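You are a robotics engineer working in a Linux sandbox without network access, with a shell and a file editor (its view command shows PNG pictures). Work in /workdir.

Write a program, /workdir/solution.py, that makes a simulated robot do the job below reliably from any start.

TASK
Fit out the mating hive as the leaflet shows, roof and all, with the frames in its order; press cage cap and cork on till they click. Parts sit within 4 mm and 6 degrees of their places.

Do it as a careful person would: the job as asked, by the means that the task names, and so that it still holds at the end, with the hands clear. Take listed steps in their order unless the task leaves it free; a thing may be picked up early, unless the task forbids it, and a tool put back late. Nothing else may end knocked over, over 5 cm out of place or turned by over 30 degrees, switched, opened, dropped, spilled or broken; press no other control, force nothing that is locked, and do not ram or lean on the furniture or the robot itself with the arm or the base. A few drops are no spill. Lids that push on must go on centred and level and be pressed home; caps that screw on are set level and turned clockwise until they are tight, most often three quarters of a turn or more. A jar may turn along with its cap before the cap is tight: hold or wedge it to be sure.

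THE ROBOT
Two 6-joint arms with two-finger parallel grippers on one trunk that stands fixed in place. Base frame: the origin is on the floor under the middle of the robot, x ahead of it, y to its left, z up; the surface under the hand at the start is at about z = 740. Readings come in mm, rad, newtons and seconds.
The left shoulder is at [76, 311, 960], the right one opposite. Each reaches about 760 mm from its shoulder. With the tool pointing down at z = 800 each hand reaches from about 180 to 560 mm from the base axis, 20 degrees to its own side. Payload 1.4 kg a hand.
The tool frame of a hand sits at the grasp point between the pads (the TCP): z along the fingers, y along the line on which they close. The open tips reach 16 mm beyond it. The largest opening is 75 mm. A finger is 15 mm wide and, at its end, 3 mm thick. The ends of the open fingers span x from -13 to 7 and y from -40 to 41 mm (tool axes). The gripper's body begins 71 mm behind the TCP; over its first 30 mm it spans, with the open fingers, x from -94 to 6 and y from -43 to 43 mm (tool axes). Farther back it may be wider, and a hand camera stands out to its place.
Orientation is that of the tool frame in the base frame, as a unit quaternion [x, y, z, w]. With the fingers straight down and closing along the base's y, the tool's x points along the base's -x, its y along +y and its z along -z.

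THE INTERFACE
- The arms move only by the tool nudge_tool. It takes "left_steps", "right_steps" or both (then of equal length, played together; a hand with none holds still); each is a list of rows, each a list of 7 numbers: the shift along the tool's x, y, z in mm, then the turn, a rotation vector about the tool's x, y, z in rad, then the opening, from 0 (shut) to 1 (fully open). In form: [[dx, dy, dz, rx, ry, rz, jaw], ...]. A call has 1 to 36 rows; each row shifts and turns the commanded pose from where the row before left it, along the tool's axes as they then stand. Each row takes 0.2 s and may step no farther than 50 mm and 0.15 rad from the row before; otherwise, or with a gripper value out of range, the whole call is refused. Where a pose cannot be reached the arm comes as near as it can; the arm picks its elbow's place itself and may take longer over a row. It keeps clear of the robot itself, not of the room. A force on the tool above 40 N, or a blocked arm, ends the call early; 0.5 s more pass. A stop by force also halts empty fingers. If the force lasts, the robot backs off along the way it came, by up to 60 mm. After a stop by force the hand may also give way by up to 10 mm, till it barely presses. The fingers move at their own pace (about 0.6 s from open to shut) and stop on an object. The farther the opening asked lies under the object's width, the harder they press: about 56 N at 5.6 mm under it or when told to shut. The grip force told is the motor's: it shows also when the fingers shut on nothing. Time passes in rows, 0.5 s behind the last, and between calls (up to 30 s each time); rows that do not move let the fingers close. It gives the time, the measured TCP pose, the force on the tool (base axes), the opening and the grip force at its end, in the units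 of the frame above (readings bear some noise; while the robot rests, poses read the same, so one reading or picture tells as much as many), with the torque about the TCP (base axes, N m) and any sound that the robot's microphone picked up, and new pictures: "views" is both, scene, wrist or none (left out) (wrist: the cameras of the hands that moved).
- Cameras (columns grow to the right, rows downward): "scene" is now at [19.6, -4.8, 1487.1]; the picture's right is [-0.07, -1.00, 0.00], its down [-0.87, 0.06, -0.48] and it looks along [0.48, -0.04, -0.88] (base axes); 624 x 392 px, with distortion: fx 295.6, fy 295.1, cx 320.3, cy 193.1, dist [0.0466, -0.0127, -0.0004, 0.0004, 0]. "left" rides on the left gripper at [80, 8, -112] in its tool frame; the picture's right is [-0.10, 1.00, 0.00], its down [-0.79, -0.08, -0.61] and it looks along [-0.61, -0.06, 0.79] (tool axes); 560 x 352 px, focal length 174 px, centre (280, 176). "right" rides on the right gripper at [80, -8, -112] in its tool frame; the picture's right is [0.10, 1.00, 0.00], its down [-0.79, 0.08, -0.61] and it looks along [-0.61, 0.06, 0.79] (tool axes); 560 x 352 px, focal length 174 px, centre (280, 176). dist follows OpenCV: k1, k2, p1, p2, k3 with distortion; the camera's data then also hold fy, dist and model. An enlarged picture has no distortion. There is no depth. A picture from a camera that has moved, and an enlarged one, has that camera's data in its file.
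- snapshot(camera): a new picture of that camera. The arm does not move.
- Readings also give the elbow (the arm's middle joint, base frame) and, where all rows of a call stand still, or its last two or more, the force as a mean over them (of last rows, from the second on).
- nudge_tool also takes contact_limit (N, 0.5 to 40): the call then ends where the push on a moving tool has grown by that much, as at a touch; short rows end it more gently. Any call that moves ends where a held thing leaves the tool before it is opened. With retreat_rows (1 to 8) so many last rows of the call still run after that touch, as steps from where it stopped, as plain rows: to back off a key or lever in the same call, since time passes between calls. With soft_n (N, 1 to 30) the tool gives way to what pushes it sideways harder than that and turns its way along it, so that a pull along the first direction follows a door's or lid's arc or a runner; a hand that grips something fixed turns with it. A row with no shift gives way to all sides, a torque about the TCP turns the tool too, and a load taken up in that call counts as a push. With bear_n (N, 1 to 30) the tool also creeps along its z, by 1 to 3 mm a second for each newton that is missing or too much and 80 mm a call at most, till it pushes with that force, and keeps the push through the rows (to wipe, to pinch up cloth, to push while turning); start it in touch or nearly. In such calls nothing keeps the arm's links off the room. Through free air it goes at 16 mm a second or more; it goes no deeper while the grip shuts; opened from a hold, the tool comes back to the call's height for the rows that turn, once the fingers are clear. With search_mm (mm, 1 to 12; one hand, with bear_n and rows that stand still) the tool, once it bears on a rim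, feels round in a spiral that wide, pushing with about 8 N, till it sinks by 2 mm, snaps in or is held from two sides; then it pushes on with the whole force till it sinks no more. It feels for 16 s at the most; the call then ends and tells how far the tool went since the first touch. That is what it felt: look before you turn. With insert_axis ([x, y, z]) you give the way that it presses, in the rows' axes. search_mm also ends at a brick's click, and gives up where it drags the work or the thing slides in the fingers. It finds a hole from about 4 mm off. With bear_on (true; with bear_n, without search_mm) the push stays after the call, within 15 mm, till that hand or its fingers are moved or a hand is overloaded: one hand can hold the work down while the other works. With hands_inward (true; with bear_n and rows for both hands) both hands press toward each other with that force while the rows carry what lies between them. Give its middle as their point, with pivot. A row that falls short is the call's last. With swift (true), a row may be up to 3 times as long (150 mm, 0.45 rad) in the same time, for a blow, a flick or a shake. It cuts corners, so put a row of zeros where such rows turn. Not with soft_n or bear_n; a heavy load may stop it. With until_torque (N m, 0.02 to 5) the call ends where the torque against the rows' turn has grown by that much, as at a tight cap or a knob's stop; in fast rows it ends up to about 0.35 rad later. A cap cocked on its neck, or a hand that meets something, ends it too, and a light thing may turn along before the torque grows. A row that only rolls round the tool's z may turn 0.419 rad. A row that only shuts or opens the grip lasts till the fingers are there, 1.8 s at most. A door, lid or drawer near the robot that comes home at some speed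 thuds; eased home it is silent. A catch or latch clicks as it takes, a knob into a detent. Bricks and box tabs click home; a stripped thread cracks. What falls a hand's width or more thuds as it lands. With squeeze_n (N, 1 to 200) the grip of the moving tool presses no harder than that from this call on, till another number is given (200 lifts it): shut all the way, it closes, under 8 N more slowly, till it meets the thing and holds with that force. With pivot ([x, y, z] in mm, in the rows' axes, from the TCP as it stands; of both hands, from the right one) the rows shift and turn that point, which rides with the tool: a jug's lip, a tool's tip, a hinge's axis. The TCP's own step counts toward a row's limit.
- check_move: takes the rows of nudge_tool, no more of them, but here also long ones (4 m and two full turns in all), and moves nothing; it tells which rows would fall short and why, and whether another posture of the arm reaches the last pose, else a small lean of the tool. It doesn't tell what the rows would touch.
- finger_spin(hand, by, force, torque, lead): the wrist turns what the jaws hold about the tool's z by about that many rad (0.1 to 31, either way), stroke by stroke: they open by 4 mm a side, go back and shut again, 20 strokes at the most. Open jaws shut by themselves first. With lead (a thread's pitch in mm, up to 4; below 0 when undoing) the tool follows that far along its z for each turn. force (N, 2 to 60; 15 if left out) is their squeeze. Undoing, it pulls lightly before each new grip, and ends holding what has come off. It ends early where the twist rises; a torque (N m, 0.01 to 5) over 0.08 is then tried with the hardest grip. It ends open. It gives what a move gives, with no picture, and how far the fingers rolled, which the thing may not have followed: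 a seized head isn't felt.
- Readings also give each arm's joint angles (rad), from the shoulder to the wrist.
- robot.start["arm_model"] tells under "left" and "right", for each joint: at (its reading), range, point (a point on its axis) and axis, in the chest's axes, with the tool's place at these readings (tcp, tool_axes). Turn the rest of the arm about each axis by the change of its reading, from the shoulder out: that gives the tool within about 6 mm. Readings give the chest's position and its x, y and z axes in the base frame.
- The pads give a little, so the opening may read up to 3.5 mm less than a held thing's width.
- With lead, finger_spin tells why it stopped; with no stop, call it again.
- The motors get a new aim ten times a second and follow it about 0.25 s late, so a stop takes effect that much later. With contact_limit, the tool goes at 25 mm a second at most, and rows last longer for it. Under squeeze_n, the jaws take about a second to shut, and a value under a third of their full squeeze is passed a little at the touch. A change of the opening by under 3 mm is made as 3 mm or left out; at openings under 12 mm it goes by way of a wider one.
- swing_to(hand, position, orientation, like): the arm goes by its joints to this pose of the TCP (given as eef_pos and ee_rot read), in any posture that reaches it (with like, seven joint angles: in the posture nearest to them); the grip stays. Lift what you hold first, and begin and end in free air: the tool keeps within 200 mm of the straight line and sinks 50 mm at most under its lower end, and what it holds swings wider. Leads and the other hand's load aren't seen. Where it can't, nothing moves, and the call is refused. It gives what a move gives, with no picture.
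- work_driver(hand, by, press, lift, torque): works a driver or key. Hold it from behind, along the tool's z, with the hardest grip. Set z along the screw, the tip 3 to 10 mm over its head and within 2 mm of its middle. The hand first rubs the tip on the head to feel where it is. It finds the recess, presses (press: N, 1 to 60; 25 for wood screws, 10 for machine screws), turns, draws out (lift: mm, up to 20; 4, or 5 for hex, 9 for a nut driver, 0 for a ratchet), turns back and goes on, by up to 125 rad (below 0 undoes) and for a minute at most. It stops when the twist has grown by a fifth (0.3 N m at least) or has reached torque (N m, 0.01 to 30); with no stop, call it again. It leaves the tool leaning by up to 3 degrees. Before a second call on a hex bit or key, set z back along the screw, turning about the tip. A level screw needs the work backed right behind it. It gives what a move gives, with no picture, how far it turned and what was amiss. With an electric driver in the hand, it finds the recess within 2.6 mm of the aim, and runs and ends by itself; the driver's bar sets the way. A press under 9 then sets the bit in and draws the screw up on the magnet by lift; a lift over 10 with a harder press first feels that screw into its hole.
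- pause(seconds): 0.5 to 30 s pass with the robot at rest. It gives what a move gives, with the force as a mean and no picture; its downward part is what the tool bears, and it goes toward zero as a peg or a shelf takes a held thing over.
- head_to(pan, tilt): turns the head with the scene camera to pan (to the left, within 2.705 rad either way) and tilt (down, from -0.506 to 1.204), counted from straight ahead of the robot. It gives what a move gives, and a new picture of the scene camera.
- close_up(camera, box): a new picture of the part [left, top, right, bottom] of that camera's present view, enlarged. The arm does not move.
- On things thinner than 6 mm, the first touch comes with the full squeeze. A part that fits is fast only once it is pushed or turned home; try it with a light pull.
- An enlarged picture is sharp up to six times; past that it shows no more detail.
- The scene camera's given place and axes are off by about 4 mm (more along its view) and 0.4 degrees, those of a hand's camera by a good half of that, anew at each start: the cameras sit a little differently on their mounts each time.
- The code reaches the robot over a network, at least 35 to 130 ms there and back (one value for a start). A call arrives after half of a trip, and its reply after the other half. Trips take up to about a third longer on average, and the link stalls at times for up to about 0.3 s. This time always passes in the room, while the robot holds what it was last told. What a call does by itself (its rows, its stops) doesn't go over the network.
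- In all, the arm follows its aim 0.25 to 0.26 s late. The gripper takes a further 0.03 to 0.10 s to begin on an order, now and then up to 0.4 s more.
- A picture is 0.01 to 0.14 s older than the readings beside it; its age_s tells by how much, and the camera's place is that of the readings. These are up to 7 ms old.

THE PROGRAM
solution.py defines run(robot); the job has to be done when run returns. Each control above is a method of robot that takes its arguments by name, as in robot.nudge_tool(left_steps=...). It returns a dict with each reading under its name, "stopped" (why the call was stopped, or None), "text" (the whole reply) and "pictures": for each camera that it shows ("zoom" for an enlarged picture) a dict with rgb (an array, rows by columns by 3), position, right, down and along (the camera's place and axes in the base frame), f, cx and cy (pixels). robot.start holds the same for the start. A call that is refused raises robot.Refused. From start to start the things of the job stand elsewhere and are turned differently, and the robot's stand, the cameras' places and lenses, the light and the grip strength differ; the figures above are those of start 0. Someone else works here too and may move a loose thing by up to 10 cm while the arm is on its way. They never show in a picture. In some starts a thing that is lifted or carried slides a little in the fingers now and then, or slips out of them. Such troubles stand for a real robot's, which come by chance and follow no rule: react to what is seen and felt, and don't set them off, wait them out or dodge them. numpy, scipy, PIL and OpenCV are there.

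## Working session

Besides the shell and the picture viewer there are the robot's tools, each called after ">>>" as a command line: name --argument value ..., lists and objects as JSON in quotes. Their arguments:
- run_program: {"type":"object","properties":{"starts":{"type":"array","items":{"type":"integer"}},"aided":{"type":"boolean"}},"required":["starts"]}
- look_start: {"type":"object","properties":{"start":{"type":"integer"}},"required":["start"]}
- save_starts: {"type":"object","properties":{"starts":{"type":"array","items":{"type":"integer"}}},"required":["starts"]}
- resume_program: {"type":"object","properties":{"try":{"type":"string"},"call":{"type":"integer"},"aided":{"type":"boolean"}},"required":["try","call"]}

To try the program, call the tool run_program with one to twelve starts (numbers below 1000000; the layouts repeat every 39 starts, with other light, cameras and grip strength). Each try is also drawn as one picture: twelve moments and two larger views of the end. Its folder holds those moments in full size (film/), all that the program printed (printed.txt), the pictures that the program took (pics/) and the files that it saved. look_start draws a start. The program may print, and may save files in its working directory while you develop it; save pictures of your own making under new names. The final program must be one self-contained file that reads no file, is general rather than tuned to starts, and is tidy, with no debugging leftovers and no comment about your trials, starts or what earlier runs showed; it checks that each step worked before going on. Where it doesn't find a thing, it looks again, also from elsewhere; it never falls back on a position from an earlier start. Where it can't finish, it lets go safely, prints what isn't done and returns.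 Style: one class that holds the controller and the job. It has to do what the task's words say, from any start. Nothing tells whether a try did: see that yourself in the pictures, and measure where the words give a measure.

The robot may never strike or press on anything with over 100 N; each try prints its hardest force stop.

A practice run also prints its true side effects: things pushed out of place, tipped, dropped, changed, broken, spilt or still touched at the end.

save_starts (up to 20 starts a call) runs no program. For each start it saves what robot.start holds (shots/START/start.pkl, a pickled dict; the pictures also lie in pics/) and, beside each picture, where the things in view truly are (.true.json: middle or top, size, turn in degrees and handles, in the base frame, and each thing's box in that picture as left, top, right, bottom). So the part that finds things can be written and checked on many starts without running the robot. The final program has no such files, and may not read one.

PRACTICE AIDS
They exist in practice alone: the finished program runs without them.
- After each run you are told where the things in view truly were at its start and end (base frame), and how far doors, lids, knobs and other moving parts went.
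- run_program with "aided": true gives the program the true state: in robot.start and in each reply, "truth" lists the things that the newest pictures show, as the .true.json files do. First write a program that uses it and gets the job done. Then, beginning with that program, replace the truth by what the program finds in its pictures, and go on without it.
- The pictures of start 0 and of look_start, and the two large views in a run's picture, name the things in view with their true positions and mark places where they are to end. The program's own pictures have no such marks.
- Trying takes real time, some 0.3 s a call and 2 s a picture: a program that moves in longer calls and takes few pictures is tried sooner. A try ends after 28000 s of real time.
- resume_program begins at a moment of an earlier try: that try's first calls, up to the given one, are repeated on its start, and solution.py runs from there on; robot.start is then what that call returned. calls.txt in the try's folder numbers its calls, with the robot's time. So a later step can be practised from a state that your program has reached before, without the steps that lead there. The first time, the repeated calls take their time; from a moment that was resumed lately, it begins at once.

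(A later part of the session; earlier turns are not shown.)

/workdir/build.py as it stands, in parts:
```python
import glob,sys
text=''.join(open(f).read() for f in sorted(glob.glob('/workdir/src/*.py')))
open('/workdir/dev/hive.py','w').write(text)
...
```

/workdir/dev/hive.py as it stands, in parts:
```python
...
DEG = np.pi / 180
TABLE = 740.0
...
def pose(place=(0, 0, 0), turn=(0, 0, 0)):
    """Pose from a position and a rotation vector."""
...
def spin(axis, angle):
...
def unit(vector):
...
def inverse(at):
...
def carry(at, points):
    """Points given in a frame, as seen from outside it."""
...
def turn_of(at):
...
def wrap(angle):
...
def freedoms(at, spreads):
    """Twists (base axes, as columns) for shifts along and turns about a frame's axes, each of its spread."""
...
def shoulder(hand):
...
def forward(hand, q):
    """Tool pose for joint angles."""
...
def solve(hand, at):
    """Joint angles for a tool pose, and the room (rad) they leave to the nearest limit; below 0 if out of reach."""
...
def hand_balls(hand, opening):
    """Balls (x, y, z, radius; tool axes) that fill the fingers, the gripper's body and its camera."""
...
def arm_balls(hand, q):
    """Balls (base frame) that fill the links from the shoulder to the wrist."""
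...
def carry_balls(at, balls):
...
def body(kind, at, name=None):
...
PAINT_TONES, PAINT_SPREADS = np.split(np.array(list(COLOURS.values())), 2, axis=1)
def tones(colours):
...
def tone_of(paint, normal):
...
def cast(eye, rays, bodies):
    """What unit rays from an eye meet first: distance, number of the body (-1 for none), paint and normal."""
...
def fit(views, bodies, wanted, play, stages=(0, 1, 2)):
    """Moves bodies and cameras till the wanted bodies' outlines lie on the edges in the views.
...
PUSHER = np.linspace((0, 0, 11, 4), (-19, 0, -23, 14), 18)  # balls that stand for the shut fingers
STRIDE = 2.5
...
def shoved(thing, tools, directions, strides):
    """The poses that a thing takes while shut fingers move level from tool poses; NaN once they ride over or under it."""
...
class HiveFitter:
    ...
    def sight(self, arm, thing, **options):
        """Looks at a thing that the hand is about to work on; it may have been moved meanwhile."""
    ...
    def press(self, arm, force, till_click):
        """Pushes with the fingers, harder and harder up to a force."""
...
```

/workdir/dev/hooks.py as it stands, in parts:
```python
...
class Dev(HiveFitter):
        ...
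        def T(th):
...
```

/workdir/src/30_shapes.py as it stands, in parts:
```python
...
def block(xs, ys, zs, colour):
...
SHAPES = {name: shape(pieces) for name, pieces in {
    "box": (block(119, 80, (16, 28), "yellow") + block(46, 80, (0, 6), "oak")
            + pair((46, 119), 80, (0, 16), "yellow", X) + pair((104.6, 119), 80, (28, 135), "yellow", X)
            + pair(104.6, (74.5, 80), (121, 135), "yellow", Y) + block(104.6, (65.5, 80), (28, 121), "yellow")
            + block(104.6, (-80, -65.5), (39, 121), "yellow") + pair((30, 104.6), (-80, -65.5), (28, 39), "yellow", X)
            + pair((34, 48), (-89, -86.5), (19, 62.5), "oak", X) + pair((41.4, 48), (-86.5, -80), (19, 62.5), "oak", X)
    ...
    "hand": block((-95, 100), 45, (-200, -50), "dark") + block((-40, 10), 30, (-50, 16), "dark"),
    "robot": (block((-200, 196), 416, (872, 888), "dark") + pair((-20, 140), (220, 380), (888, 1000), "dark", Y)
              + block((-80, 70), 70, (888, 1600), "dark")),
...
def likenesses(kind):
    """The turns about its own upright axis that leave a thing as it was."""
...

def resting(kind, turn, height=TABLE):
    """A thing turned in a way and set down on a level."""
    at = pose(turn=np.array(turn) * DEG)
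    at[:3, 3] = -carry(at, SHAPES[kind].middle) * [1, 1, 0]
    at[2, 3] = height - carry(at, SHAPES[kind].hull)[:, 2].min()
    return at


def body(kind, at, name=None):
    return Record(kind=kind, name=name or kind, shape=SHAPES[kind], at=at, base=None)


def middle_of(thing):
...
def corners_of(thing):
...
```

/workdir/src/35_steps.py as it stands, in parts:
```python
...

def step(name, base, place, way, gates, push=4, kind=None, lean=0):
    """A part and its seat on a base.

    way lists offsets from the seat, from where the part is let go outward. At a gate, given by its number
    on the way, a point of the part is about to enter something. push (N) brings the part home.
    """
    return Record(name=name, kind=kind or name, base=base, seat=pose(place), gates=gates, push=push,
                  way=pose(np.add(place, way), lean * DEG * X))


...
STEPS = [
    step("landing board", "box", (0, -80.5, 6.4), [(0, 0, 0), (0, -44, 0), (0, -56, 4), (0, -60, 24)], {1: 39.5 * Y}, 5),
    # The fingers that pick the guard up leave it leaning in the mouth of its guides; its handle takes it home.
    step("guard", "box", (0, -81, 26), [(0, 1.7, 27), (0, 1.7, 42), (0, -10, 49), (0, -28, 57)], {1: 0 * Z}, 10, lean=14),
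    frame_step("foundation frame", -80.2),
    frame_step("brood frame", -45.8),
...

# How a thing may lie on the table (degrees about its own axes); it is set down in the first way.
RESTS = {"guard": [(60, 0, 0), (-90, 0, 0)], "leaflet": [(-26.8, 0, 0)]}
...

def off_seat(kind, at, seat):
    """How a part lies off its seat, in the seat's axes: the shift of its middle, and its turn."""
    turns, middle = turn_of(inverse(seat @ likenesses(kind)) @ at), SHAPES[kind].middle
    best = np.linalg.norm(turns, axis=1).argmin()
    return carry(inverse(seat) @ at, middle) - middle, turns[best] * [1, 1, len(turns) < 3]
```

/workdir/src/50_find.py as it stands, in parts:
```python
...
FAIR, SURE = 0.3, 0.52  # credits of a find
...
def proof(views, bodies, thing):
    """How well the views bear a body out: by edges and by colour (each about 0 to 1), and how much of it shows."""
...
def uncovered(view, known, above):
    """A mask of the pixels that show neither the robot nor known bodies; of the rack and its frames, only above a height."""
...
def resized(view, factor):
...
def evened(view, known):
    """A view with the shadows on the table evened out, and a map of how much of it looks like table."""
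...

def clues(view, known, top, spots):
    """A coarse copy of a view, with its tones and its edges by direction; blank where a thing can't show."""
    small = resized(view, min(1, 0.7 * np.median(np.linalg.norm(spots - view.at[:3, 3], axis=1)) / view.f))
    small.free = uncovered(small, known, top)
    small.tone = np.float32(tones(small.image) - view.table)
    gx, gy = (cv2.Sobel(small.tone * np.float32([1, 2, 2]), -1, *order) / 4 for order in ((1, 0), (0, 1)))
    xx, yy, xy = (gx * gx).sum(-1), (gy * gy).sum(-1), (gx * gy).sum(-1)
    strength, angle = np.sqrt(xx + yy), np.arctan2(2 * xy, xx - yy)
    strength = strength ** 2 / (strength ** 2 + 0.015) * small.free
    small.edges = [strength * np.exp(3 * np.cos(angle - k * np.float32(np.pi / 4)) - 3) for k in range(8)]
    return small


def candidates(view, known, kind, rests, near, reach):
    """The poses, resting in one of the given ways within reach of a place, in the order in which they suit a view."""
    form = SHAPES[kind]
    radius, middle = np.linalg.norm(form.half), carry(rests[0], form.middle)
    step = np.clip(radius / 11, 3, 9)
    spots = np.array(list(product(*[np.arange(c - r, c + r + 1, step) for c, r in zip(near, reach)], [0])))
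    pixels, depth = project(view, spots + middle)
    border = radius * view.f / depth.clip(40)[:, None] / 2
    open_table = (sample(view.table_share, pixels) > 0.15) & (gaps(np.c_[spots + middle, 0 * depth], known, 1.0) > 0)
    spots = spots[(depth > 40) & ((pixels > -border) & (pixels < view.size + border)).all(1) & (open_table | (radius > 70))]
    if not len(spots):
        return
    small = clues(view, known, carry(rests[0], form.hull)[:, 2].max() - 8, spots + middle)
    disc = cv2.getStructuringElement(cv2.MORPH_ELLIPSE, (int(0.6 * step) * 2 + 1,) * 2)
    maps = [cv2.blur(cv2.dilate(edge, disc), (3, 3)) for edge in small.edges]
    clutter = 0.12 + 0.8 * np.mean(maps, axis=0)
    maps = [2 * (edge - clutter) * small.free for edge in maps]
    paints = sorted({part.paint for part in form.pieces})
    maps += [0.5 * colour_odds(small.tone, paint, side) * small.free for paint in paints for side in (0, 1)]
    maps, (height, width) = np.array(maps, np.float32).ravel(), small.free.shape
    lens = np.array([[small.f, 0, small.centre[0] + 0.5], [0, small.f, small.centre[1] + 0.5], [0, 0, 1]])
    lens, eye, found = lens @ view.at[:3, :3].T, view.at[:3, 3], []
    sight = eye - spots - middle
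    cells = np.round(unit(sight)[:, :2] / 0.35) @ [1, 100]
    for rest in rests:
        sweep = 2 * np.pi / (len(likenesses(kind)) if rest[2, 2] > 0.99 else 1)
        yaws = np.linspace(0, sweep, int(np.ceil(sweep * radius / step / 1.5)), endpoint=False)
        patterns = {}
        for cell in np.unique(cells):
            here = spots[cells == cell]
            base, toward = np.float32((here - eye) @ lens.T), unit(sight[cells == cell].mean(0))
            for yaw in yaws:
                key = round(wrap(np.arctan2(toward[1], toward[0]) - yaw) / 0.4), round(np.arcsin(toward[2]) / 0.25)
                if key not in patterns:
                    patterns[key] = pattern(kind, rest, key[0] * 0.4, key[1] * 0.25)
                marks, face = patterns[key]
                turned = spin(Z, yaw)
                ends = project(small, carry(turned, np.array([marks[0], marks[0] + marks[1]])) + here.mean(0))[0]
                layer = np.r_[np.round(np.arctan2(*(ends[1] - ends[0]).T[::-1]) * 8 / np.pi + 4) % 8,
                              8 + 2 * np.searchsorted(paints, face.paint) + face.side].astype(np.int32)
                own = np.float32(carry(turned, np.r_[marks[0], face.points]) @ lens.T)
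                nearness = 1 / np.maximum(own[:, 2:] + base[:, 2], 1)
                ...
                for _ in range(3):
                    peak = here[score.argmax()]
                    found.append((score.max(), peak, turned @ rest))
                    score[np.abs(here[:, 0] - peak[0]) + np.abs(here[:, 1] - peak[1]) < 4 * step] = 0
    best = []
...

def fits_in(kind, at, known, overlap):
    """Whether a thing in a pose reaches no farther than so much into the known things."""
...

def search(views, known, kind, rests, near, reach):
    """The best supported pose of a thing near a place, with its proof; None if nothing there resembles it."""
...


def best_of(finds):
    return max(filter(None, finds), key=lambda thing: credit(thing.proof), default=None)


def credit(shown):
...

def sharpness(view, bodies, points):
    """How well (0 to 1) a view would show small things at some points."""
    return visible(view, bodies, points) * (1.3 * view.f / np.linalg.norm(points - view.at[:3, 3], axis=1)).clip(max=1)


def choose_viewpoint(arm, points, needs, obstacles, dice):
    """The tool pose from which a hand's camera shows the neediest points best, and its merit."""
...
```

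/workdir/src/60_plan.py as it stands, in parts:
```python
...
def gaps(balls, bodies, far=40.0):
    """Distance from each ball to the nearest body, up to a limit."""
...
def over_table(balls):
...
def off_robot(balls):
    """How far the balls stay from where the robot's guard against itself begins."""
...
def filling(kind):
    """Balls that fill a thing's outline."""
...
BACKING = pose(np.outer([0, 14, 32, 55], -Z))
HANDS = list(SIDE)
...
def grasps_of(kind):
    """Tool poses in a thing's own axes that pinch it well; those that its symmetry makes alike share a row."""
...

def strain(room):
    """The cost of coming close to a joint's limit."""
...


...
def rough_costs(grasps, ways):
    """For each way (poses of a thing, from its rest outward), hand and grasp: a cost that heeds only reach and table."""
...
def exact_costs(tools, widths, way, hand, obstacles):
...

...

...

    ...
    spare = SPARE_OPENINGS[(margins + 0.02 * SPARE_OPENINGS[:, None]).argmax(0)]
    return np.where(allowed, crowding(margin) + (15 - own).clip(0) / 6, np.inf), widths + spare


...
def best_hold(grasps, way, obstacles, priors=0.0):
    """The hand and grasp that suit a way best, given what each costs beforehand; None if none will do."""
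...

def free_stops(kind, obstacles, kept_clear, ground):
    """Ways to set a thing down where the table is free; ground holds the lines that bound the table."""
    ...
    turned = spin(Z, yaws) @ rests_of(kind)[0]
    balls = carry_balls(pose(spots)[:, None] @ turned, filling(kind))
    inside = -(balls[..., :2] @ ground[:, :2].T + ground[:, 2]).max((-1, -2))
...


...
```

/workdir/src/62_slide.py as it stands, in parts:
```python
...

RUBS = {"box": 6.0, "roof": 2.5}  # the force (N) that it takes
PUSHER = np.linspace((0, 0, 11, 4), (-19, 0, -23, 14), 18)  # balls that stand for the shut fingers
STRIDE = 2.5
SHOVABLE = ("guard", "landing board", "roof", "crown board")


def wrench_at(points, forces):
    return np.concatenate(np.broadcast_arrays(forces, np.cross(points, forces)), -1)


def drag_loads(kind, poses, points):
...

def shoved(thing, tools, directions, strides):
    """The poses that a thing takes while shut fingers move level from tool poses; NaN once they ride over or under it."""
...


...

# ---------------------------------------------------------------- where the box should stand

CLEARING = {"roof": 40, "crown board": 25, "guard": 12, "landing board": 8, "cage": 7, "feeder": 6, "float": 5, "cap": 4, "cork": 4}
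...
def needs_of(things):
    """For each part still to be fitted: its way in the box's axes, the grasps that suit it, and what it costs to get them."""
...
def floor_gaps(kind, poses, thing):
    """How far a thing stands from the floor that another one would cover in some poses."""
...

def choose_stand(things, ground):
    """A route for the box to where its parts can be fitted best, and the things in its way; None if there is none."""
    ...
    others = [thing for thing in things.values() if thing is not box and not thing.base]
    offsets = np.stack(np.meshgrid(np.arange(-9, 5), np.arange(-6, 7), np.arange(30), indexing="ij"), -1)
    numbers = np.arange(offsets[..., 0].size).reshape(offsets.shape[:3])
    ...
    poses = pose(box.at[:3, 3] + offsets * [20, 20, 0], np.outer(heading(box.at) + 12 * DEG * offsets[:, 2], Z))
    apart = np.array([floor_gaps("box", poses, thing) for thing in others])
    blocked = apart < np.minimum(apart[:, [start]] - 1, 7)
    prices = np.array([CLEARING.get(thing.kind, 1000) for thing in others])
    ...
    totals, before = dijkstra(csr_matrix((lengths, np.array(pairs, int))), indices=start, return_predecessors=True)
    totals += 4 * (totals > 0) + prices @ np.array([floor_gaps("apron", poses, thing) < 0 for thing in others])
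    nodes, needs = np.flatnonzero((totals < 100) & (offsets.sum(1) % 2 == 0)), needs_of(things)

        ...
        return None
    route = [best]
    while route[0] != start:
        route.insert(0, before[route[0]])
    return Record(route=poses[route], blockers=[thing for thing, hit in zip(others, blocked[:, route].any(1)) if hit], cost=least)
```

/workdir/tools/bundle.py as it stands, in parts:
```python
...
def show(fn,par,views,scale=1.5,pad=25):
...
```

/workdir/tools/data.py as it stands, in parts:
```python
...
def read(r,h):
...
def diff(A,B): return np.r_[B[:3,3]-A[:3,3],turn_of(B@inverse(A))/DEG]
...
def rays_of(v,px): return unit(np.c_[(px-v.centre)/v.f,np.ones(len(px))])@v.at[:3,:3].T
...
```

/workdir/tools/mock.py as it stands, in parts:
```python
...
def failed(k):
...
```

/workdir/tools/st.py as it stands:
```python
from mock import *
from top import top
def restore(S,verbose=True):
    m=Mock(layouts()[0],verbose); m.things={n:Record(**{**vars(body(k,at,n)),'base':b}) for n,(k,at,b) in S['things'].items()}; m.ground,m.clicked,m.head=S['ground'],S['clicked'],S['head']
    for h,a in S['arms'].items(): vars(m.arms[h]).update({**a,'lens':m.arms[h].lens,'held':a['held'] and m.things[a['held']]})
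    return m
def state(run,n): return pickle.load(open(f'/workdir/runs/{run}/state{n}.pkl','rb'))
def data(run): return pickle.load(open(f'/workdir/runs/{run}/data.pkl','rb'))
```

```bash
cd /workdir/tools && cat > shv.py <<'E'
from st import *
import re
def cases():
    for run in ('023_start0','023_start5'):
        D=data(run); lines=open(f'/workdir/runs/{run}/log.txt').read().split('\n')
        for i,l in enumerate(lines):
            if 'SHOVE' not in l: continue
            n0=int(l.split('|')[0]); name='guard' if 'guard' in l else 'landing board'
            e=[x for x in lines[i:] if 'shoved' in x][0]; n1=int(e.split('|')[0])
            L=[k for k in D['looks'] if n0<k['n']<=n1]; P=L[0]['post']; h=L[0]['hand']; off=P['arms'][h]['error'][:6]+P['arms'][h]['error'][6:12]
            calls=[c for c in D['log'] if c[0]<L[-1]['n']][-3:]
            a,b=[forward(h,c[2][h][1]+off) for c in calls[:2]]
            k,at,_=P['things'][name]; yield body(k,at),a,b,e.split('shoved')[1]
if __name__=='__main__':
  for name,PU in dict(old=PUSHER,new=np.concatenate([np.linspace(a,b,12) for a,b in (((3,0,13,3),(-1,0,-21,9)),((-3,0,13,3),(-20,0,-21,12)),((-9,0,7,4),(-39,0,-21,9)))])).items():
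    hive.PUSHER=PU; print(name)
    for th,a,b,real in cases():
        v=carry(b,12*Z)-carry(a,12*Z); d=unit(v*[1,1,0]); o=shoved(th,a[None],d[None],int(np.linalg.norm(v)/STRIDE))[-1,0]
        print(th.kind[:5],'tip z %.0f'%(carry(a,16*Z)[2]-740),v.round(),'dir in tool',(d@a[:3,:3]).round(1),'model',diff(th.at,o).round()[[0,1,5]] if np.isfinite(o).all() else None,'real',real)
E
python3 shv.py
```

```text
old
landi tip z 18 [-35.  13.  -5.] dir in tool [ 0.5 -0.8 -0.3] model [-16.   6.  22.] real  [-29 8 0 0 0 9]
landi tip z 22 [-40.  12.  -7.] dir in tool [ 0.9 -0.3 -0.3] model [-7.  2. 10.] real  [-15 2 0 0 0 6]
guard tip z 21 [ 22. -79.   1.] dir in tool [-0.8 -0.5  0.3] model [ 48. -26.  52.] real  [17 -45 0 0 0 9]
guard tip z 23 [-23.  97.  -5.] dir in tool [ 0.8  0.4 -0.4] model [ 8. 68. 56.] real  [-17 84 0 0 0 8]
guard tip z 28 [   4. -104.   -4.] dir in tool [ 0.9  0.4 -0.2] model [ 37. -15.  59.] real  [32 -19 0 0 0 38]
landi tip z 18 [-60. -75.  -5.] dir in tool [ 0.8 -0.4 -0.4] model [-23. -23. -54.] real  [-69 -63 0 0 0 1]
landi tip z 11 [-65. -40.  -4.] dir in tool [ 0.9  0.2 -0.3] model [-34.  -9. -46.] real  [-57 -34 0 0 0 -7]
landi tip z 22 [-29. -26.  -9.] dir in tool [ 1.  -0.2 -0.2] model [-14.  -9. -23.] real  [-13 -25 0 0 0 -6]
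new
landi tip z 18 [-35.  13.  -5.] dir in tool [ 0.5 -0.8 -0.3] model [-15.   5.  23.] real  [-29 8 0 0 0 9]
landi tip z 22 [-40.  12.  -7.] dir in tool [ 0.9 -0.3 -0.3] model [-8.  3. 12.] real  [-15 2 0 0 0 6]
guard tip z 21 [ 22. -79.   1.] dir in tool [-0.8 -0.5  0.3] model None real  [17 -45 0 0 0 9]
guard tip z 23 [-23.  97.  -5.] dir in tool [ 0.8  0.4 -0.4] model [-10.  74.  18.] real  [-17 84 0 0 0 8]
guard tip z 28 [   4. -104.   -4.] dir in tool [ 0.9  0.4 -0.2] model [ 39. -20.  59.] real  [32 -19 0 0 0 38]
landi tip z 18 [-60. -75.  -5.] dir in tool [ 0.8 -0.4 -0.4] model None real  [-69 -63 0 0 0 1]
landi tip z 11 [-65. -40.  -4.] dir in tool [ 0.9  0.2 -0.3] model [-38.  -9. -52.] real  [-57 -34 0 0 0 -7]
landi tip z 22 [-29. -26.  -9.] dir in tool [ 1.  -0.2 -0.2] model [-15. -10. -25.] real  [-13 -25 0 0 0 -6]
```

```bash
cd /workdir && cp -r src dev/src_v2 && python3 - <<'E'
def sub(p,a,b,n=1):
    p='/workdir/src/'+p; s=open(p).read(); assert s.count(a)>=1,(p,a[:60]); open(p,'w').write(s.replace(a,b) if n==0 else s.replace(a,b,n))
def cut(p,a,b,new):
    p='/workdir/src/'+p; s=open(p).read(); i=s.index(a); j=s.index(b,i) if b else len(s); open(p,'w').write(s[:i]+new+s[j:])
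open('/workdir/tools/ed.py','w').write('''def sub(p,a,b,n=1):
    p='/workdir/src/'+p if '/' not in p else p; s=open(p).read(); assert s.count(a)>=1,(p,a[:60]); open(p,'w').write(s.replace(a,b) if n==0 else s.replace(a,b,n))
def cut(p,a,b,new):
    p='/workdir/src/'+p if '/' not in p else p; s=open(p).read(); i=s.index(a); j=s.index(b,i) if b else len(s); open(p,'w').write(s[:i]+new+s[j:])
''')
# ---- rests
cut('30_shapes.py','def resting(','def body(','''def resting(kind, up):
    """A thing on the table with one of its own directions pointing up."""
    at = pose(turn=unit(np.cross(up, Z) + 1e-6 * X) * np.arccos(np.clip(up[2], -1, 1)))
    at[:3, 3] = -carry(at, SHAPES[kind].middle) * [1, 1, 0]
    at[2, 3] = TABLE - carry(at, SHAPES[kind].hull)[:, 2].min()
    return at


def unlike(kind, ups, angle):
    """A thing on the table in those of some attitudes that differ from each other by an angle or more."""
    kept = []
    for up in ups:
        if all((carry(likenesses(kind), up) @ other).max() < np.cos(angle) for other in kept):
            kept.append(up)
    return [resting(kind, up) for up in kept]


@cache
def rests_of(kind):
    """The ways in which a thing lies firmly on the table; it usually stands, and is set down, in the first."""
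    form, lean = SHAPES[kind], {"guard": 60, "leaflet": -26.8}.get(kind, 0) * DEG
    masses = form.halves.prod(1)
    rocking = carry(spin(Z, np.arange(8) * 45 * DEG) @ spin(X, 7 * DEG), Z)

    def height(ups):
        return ((masses @ form.middles / masses.sum() - form.hull) @ ups.T).max(0)

    ups = sorted(-ConvexHull(form.hull).equations[:, :3], key=height)
    firm = [up for up in ups if height(rocking @ resting(kind, up)[:3, :3]).min() > height(up)]
    return unlike(kind, [carry(spin(X, -lean), Z), *firm], 15 * DEG)


def leanings(kind):
    """Attitudes all round, for a thing that lies propped on others."""
    return unlike(kind, unit(np.random.default_rng(0).normal(size=(600, 3))), 22 * DEG)


def lies_firmly(thing):
    ups = carry(likenesses(thing.kind), thing.at[2, :3])
    return max((ups @ rest[2, :3]).max() for rest in rests_of(thing.kind)) > np.cos(1.5 * DEG)


''')
cut('35_steps.py','# How a thing may lie','def off_seat','\n')
sub('35_steps.py','push=4, kind=None, lean=0):','push=4, kind=None, lean=0, lag=5.5):')
sub('35_steps.py','push (N) brings the part home.\n','push (N) brings the part home. A part that\n    stays behind its aim by more than lag has caught on something.\n')
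sub('35_steps.py','gates=gates, push=push,\n','gates=gates, push=push, lag=lag,\n')
sub('35_steps.py','{1: 0 * Z}, 10, lean=14),','{1: 0 * Z}, 10,\n         lean=14, lag=9),')
sub('30_shapes.py','''    "robot":''','''    "heap": block(90, 90, (0, 95), "dark"),
    "robot":''')
# ---- slides
cut('62_slide.py','RUBS = ','def wrench_at','''RUBS = {"box": 6.0, "roof": 2.5}  # the force (N) that it takes
BEARING = 6.0  # the force (N) with which the fingers bear on a thing to draw it along
PUSHER = np.concatenate([np.linspace(tip, root, 12) for tip, root in (  # balls that stand for the shut fingers
    ((3, 0, 13, 3), (-1, 0, -21, 9)), ((-3, 0, 13, 3), (-20, 0, -21, 12)), ((-9, 0, 7, 4), (-39, 0, -21, 9)))])
STRIDE, STRIDES_A_STAGE, STAGES = 2.5, 8, 6
FINGER_ERRORS = pose([(0, 0, 0), (2, 2, -3), (-2, -2, 1)])
SHOVABLE = ("guard", "landing board", "roof", "crown board")


''')
cut('62_slide.py','def shoved(','# ---------------------------------------------------------------- where the box','''def touch(form, at, tools):
    """Where the shut fingers come nearest to a thing: the gap, the point, and the direction in which they would press."""
    each, balls = np.arange(len(tools)), carry(tools, PUSHER[:, :3])
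    local = np.float32((balls - at[..., None, :3, 3]) @ at[..., :3, :3])[:, :, None]
    toward = (local.clip(*np.float32([form.middles - form.halves, form.middles + form.halves])) - local).reshape(len(tools), -1, 3)
    apart = np.sqrt(np.einsum("nkj,nkj->nk", toward, toward)) - np.repeat(PUSHER[:, 3], len(form.pieces))
    nearest = np.nan_to_num(apart).argmin(1)
    toward = (at[..., :3, :3] @ toward[each, nearest, :, None])[..., 0]
    return apart[each, nearest], balls[each, nearest // len(form.pieces)] + toward, unit(toward)


def shoved(thing, tools, directions):
    """The poses of a thing at each stage of level strokes against its side; NaN once the fingers ride over or under it."""
    form, at, poses = thing.shape, np.tile(thing.at, (len(tools), 1, 1)), []
    gyration = 0.55 * np.linalg.norm(form.half[:2] if thing.at[2, 2] > 0.9 else form.half)
    for stride in range(1, STAGES * STRIDES_A_STAGE + 1):
        gap, point, normal = touch(form, at, pose(stride * STRIDE * directions) @ tools)
        middle = carry(at, form.middle)
        lever = np.cross(Z, point - middle) / gyration
        sticking = directions - lever * ((lever * directions).sum(1) / (1 + (lever ** 2).sum(1)))[:, None]
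        facing, wanted = (np.arctan2(v[:, 1], v[:, 0]) for v in (normal, sticking))
        angle = facing + wrap(wanted - facing).clip(-0.4, 0.4)
        force = np.c_[np.cos(angle), np.sin(angle), 0 * angle]
        twist = 0.7 * (lever * force).sum(1)
        amount = (-gap).clip(0) / ((force + lever * twist[:, None]) * normal).sum(1).clip(0.2)
        amount[(gap < 0) & ((normal[:, 2] < -0.55) | (normal[:, 2] > 0.25))] = np.nan
        at = pose(middle + amount[:, None] * force, np.outer(np.nan_to_num(amount * twist / gyration), Z)) @ pose(-middle) @ at
        poses.append(at)
    return np.array(poses[STRIDES_A_STAGE - 1::STRIDES_A_STAGE])


def lowered(thing, tools):
    """Tool poses moved down till the shut fingers meet a thing."""
    for _ in range(8):
        tools = pose(np.outer(touch(thing.shape, thing.at, tools)[0].clip(max=20), -Z)) @ tools
    return tools


def drawn(thing, tools, directions):
    """The poses of a thing at each stage of strokes that bear on it; NaN where the fingers would slip or tip it."""
    gap, point, normal = touch(thing.shape, thing.at, lowered(thing, pose(5 * Z) @ tools))
    corners = corners_of(thing)
    feet = corners[corners[:, 2] < TABLE + 4, None, :2] + list(product((-6, 6), repeat=2))
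    footing = ConvexHull(feet.reshape(-1, 2)).equations
    force = 0.6 * directions - Z
    holds = (gap < 1) & ((unit(force) * normal).sum(1) > 0.85) & (normal[:, 2] < -0.6)
    for foot in (point, point + (point[:, 2:] - TABLE) * force):
        holds &= (foot[:, :2] @ footing[:, :2].T + footing[:, 2]).max(1) < 0
    lengths = STRIDE * STRIDES_A_STAGE * np.arange(1, STAGES + 1)
    return pose(np.multiply.outer(lengths, np.where(holds[:, None], directions, np.nan))) @ thing.at


def strokes_on(thing, hand, bearing, obstacles, dice):
    """Random level strokes of the shut fingers on a thing or against it, with the poses that it may take on each."""
    corners, count = corners_of(thing), 30000
    tips = dice.uniform(corners.min(0) + [-20, -20, 4], corners.max(0) + [20, 20, 8], (count, 3))
    azimuths = np.arctan2(*(tips - shoulder(hand)).T[1::-1]) + dice.uniform(-0.7, 0.7, count)
    tools = (pose(tips) @ spin(Z, azimuths) @ spin(Y, np.pi - dice.uniform(0, 70 * DEG, count))
             @ spin(Z, dice.uniform(-1.8, 1.8, count)) @ pose(-14.5 * Z))
    tools = tools[(solve(hand, tools)[1] > 0.05) & (np.abs(gaps(carry_balls(tools, PUSHER), [thing]).min(1) - 9) < 3)][:3000]
    if bearing and len(tools):
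        tools = lowered(thing, tools)
    balls = carry_balls(pose(6 * Z * bearing) @ tools[:, None] @ BACKING, hand_balls(hand, 0))
    clear = np.minimum(gaps(balls, [*obstacles, thing], 6.0).min((1, 2)) - 1, over_table(balls[:, 0]) - 6 * bearing)
    tools = np.repeat(tools[clear > 2][:300], 4, axis=0)
    if not len(tools):
        return []
    directions = carry(spin(Z, dice.uniform(0, 2 * np.pi, len(tools))), X)
    outcomes = np.array([(drawn if bearing else shoved)(thing, tools @ error, directions) for error in FINGER_ERRORS])
    return [Record(hand=hand, bearing=bearing, tool=tools[k], shift=STRIDE * STRIDES_A_STAGE * (stage + 1) * directions[k],
                   poses=outcomes[:, :stage + 1, k])
            for stage, k in zip(*np.nonzero(np.abs(outcomes - thing.at).max((-1, -2)).min(0) > 0.05))]


def choose_shove(thing, useful, obstacles, dice):
    """A stroke of the shut fingers that brings a thing nearer to where it can be taken; None if no stroke helps.

    useful tells for each hand which grasps count.
    """
    grasps, some = grasps_of(thing.kind), [dice.permutation(np.flatnonzero(row))[:50] for row in useful]

    def graspable(poses, heeded=()):
        best = -np.inf
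        for hand, numbers in zip(HANDS, some):
            tools = poses[..., None, :, :] @ grasps.tools[numbers]
            margin = 100 * solve(hand, tools)[1].clip(max=0.25)
            if heeded:
                balls = carry_balls(tools, hand_balls(hand, grasps.widths[numbers] + 9))
                margin = np.minimum(margin, np.minimum(gaps(balls, heeded).min(-1), off_robot(balls) - 10) / 2 + 15)
            best = np.maximum(best, margin.max(-1, initial=-np.inf))
        return best

    def price(stroke):
        return np.linalg.norm(stroke.shift) / 20 + 3 * (not stroke.bearing)

    kinds = [True] + [False] * (thing.kind in SHOVABLE) if corners_of(thing)[:, 2].min() < TABLE + 3 else []
    strokes = [stroke for hand, bearing in product(HANDS, kinds) for stroke in strokes_on(thing, hand, bearing, obstacles, dice)]
    if not strokes:
        return None
    hopes = graspable(np.array([stroke.poses[:, -1] for stroke in strokes])).mean(1) - list(map(price, strokes))
    room = gaps(carry_balls(thing.at, filling(thing.kind)), obstacles).min().clip(max=5) - 1
    best, least, trials = None, graspable(thing.at, obstacles) + 1, 0
    for number in np.argsort(-hopes):
        stroke = strokes[number]
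        if hopes[number] < least or trials > 500:
            break
        stroke.way = pose(np.outer(np.linspace(0, 1, 6), stroke.shift)) @ stroke.tool
        q, reach = solve(stroke.hand, stroke.way)
        if reach.min() < 0.04 or gaps(carry_balls(stroke.poses, filling(thing.kind)), obstacles).min() < room:
            continue
        balls = np.concatenate([*carry_balls(np.r_[stroke.way, stroke.way[-1] @ BACKING], hand_balls(stroke.hand, 0)),
                                *arm_balls(stroke.hand, q)[:, 4:]])
        if min(gaps(balls, obstacles, 8.0).min(), off_robot(balls) - 10) > 6:
            merit, trials = graspable(stroke.poses[:, -1], obstacles).mean() - price(stroke), trials + 1
            best, least = (stroke, merit) if merit > least else (best, least)
    return best


''')
cut('62_slide.py','def choose_stand(','    offsets = np.stack','''def choose_stand(things, ground, kept_clear=()):
    """A route for the box to where its parts can be fitted best, and the things in its way."""
    box = things["box"]
    others = [thing for thing in things.values() if thing is not box and not thing.base]
    sweepers = [box] + [thing for thing in things.values() if thing.kind == "landing board" and thing.base]
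''')
sub('62_slide.py','''    apart = np.array([floor_gaps("box", poses, thing) for thing in others])
''','''    apart = np.min([[floor_gaps(own.kind, poses @ inverse(box.at) @ own.at, thing) for thing in others] for own in sweepers], axis=0)
''')
cut('62_slide.py','    totals += 4 * (totals > 0)','    route = [best]','''    totals += 4 * (totals > 0) + 500 * np.any([floor_gaps("box", poses, lane) < 5 for lane in kept_clear], axis=0)
    if not all(things[part.name].base for part in STEPS[:2]):
        totals += prices.clip(max=60) @ np.array([floor_gaps("apron", poses, thing) < 0 for thing in others])
    nodes, needs = np.flatnonzero((totals < totals.min() + 100) & (offsets.sum(1) % 2 == 0)), needs_of(things)
    hopeless = 15 if kept_clear else 150

    def rough(need, nodes):
        return (rough_costs(need.grasps, poses[nodes, None] @ need.way) + need.priors).min((1, 2), initial=np.inf).clip(max=hopeless)

    for need in needs:
        totals[nodes] += rough(need, nodes)
        nodes = nodes[totals[nodes] < totals[nodes].min() + 40]
    lasting, best, least = [thing for thing in others if CLEARING.get(thing.kind, 1000) > 20], start, np.inf
    for node in sorted(nodes, key=totals.__getitem__)[:80]:
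        for need in needs:
            if totals[node] < least and need.way[0, 2, 3] < 60 and need.way[0, 1, 3] < -60:
                hive = [body(thing.kind, poses[node] @ thing.at) for thing in need.fitted]
                hold = best_hold(need.grasps, poses[node] @ need.way, lasting + hive, need.priors)
                totals[node] += min(hold.cost if hold else np.inf, hopeless) - rough(need, [node])[0]
        if totals[node] < least:
            best, least = node, totals[node]
''')
sub('62_slide.py','blocked[:, route].any(1)) if hit], cost=least)','blocked[:, route].any(1)) if hit])')
# ---- plan
sub('60_plan.py','(15 - own).clip(0) / 6','((40 - own).clip(0) / 10) ** 2')
cut('60_plan.py','def free_stops(','    balls = carry_balls(pose(spots)','''def free_stops(kind, rest, obstacles, kept_clear, ground):
    """Ways to set a thing down in one of its rests where the table is free; ground holds the lines that bound the table."""
    spots = np.array(list(product(np.arange(230, 700, 20), np.arange(-560, 561, 20), [0])))
    turned = spin(Z, np.arange(0, full_turn(kind, rest), 30 * DEG)) @ rest
''')
sub('30_shapes.py','def resting(','''def full_turn(kind, at):
    """The least turn about the upright that leaves a thing in a pose as it was."""
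    return 2 * np.pi / (len(likenesses(kind)) if abs(at[2, 2]) > 0.99 else 1)


def resting(''')
sub('60_plan.py','def strain(room):','''def shun(kind, tool):
    """Makes the grasps dearer that resemble one which has failed."""
    grasps = grasps_of(kind)
    offsets = inverse(tool) @ grasps.tools
    near = np.exp(-(turn_of(offsets) ** 2).sum(1) / 0.3 ** 2 - (offsets[:, :3, 3] ** 2).sum(1) / 15 ** 2)
    grasps.costs = grasps.costs + 3 * np.repeat(near.reshape(-1, grasps.alike).max(1), grasps.alike)


def strain(room):''')
# ---- find
cut('50_find.py','def clues(','    small.tone = ','''def unexpected(view, known):
    """A mask of the pixels that don't look like the known body that should show there."""
    pixels = np.indices(view.size[::-1]).reshape(2, -1)[::-1].T
    _, who, paint, normal = cast(view.at[:3, 3], rays_of(view, pixels), known)
    off = (tones(view.image).reshape(-1, 3) - view.table - tone_of(paint, normal)) / PAINT_SPREADS[paint]
    odd = np.uint8((who >= 0) & ((off ** 2).mean(1) > 2.5)).reshape(view.size[::-1])
    return cv2.dilate(cv2.erode(odd, np.ones((3, 3), np.uint8)), np.ones((11, 11), np.uint8)) * uncovered(view, [], 0)


def heights_at(places, known):
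    """The level of the table, or of the known body on it, at some places."""
    eye = np.r_[places.mean(0), 2e4]
    return (eye[2] - cast(eye, unit(np.c_[places, np.full(len(places), TABLE + 50)] - eye), known)[0]).clip(TABLE)


def landing_heights(kind, known, near, reach):
    """A function that tells how far above the table a thing would come to lie, in an attitude and at some spots."""
    ends, size = SHAPES[kind].edges[:, :2], int(max(reach) + np.linalg.norm(SHAPES[kind].half)) // 3 + 4
    cells = np.indices((2 * size, 2 * size)).reshape(2, -1).T
    relief = cv2.erode(np.float32(heights_at(near + 3 * (cells - size), known)).reshape(2 * size, -1), np.ones((3, 3), np.uint8))
    dice = np.random.default_rng(0)
    ends, shares = ends[dice.integers(len(ends), size=50)], dice.uniform(size=(50, 1))
    own = np.r_[dice.permutation(SHAPES[kind].hull)[:16], shares * ends[:, 0] + (1 - shares) * ends[:, 1]]

    def landing(turned, spots):
        points = carry(turned, own)
        row, column = (np.int32((points[:, k, None] + spots[:, k] - near[k]) / 3 + size + 0.5) for k in (0, 1))
        return (relief[row, column] - points[:, 2:]).max(0).clip(0)
    return landing


def clues(view, known, top, spots, fallen):
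    """A coarse copy of a view, with its tones and its edges by direction; blank where a thing can't show."""
    small = resized(view, min(1, 0.7 * np.median(np.linalg.norm(spots - view.at[:3, 3], axis=1)) / view.f))
    small.free = uncovered(small, known, top) | (unexpected(small, known) if fallen else 0)
''')
sub('50_find.py','''def candidates(view, known, kind, rests, near, reach):
    """The poses, resting in one of the given ways within reach of a place, in the order in which they suit a view."""''','''def candidates(view, known, kind, rests, near, reach, fallen):
    """The poses, resting in one of the given ways within reach of a place, in the order in which they suit a view.

    A fallen thing may lie on known bodies.
    """''')
sub('50_find.py','(open_table | (radius > 70))]','(open_table | fallen | (radius > 70))]')
sub('50_find.py','- 8, spots + middle)\n','- 8, spots + middle, fallen)\n    landing = fallen and landing_heights(kind, known, near, reach)\n')
sub('50_find.py','''        sweep = 2 * np.pi / (len(likenesses(kind)) if rest[2, 2] > 0.99 else 1)
''','''        sweep = full_turn(kind, rest)
''')
sub('50_find.py','''            base, toward = np.float32((here - eye) @ lens.T), unit(sight[cells == cell].mean(0))
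''','''            toward = unit(sight[cells == cell].mean(0))
''')
sub('50_find.py','''                turned = spin(Z, yaw)
''','''                turned = spin(Z, yaw)
                if fallen:
                    here[:, 2] = landing(turned @ rest, here)
                base = np.float32((here - eye) @ lens.T)
''')
sub('50_find.py','peak = here[score.argmax()]\n','peak = here[score.argmax()].copy()\n')
cut('50_find.py','def search(','def best_of','''def in_the_air(thing, shift, turn):
    """The play of a thing that may also be tilted or raised."""
    return [thing], freedoms(pose(middle_of(thing)), [shift] * 3 + [turn] * 3)


def search(views, known, kind, rests, near, reach, fallen=False):
    """The best supported pose of a thing near a place, with its proof; None if nothing there resembles it."""
    views, found = [evened(view, known) for view in views], []

    def tried(at, play, turn):
        thing = body(kind, at)
        fit(views, known + [thing], [thing], [play(thing, 4, turn)], stages=(0, 1))
        thing.proof = proof(views, known + [thing], thing)
        return thing if fits_in(kind, thing.at, known, 6) and corners_of(thing)[:, 2].min() > TABLE - 4 else None

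    for view in views:
        for rank, at in zip(range(16), candidates(view, known, kind, rests, near, reach, fallen)):
            if rank > 4 and any(found) and credit(best_of(found).proof) > SURE:
                break
            found.append(tried(at, on_table, 5 / np.linalg.norm(SHAPES[kind].half)))
            propped = fallen and tried(at, in_the_air, 10 * DEG)
            if propped:
                propped.proof.edges *= 0.85
                found.append(propped)
    return best_of(found)


''')
sub('50_find.py','\n\n\n\n\ndef sharpness','\n\n\ndef sharpness')
E
python3 build.py && cd tools && python3 - <<'E'
from data import *
for k in ('guard','landing board','honey frame','feeder','float','crown board','cage','cap','cork','roof'):
    print(k,[(r[2,:3].round(2)+0).tolist() for r in rests_of(k)],len(leanings(k)))
E
```

```text
guard [[0.0, 0.87, 0.5], [0.0, -1.0, 0.0], [0.52, 0.85, 0.0], [-0.52, 0.85, 0.0], [0.0, 0.0, -1.0]] 48
landing board [[0.0, 0.0, 1.0], [0.0, -0.26, -0.96], [0.0, 1.0, 0.0], [0.0, -1.0, 0.0], [-1.0, 0.0, 0.0], [1.0, 0.0, 0.0]] 48
honey frame [[0.0, 0.0, 1.0], [1.0, 0.0, 0.0], [0.0, 0.0, -1.0], [0.0, 0.99, 0.16]] 24
feeder [[0.0, 0.0, 1.0], [-1.0, 0.0, 0.0], [0.0, 0.0, -1.0], [0.0, -0.98, 0.18]] 24
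float [[0.0, 0.0, 1.0], [-0.99, 0.0, -0.14], [0.0, 0.87, -0.5], [-0.39, 0.76, -0.52], [0.39, 0.76, -0.52], [0.0, 0.0, -1.0]] 24
crown board [[0.0, 0.0, 1.0], [0.0, 0.0, -1.0], [0.0, 1.0, 0.0], [0.0, -1.0, 0.0], [1.0, 0.0, 0.0], [-1.0, 0.0, 0.0]] 48
cage [[0.0, 0.0, 1.0], [1.0, 0.0, 0.05], [0.0, 1.0, 0.05], [0.0, -0.49, -0.87], [0.0, 0.0, -1.0]] 24
cap [[0.0, 0.0, 1.0], [0.0, 0.0, -1.0], [-0.99, 0.16, 0.0]] 6
cork [[0.0, 0.0, 1.0], [0.0, 0.0, -1.0], [0.14, 0.86, 0.5], [-0.45, 0.89, 0.0]] 6
roof [[0.0, 0.0, 1.0], [0.0, 0.0, -1.0], [0.0, -1.0, 0.01], [1.0, 0.0, 0.01]] 24
```

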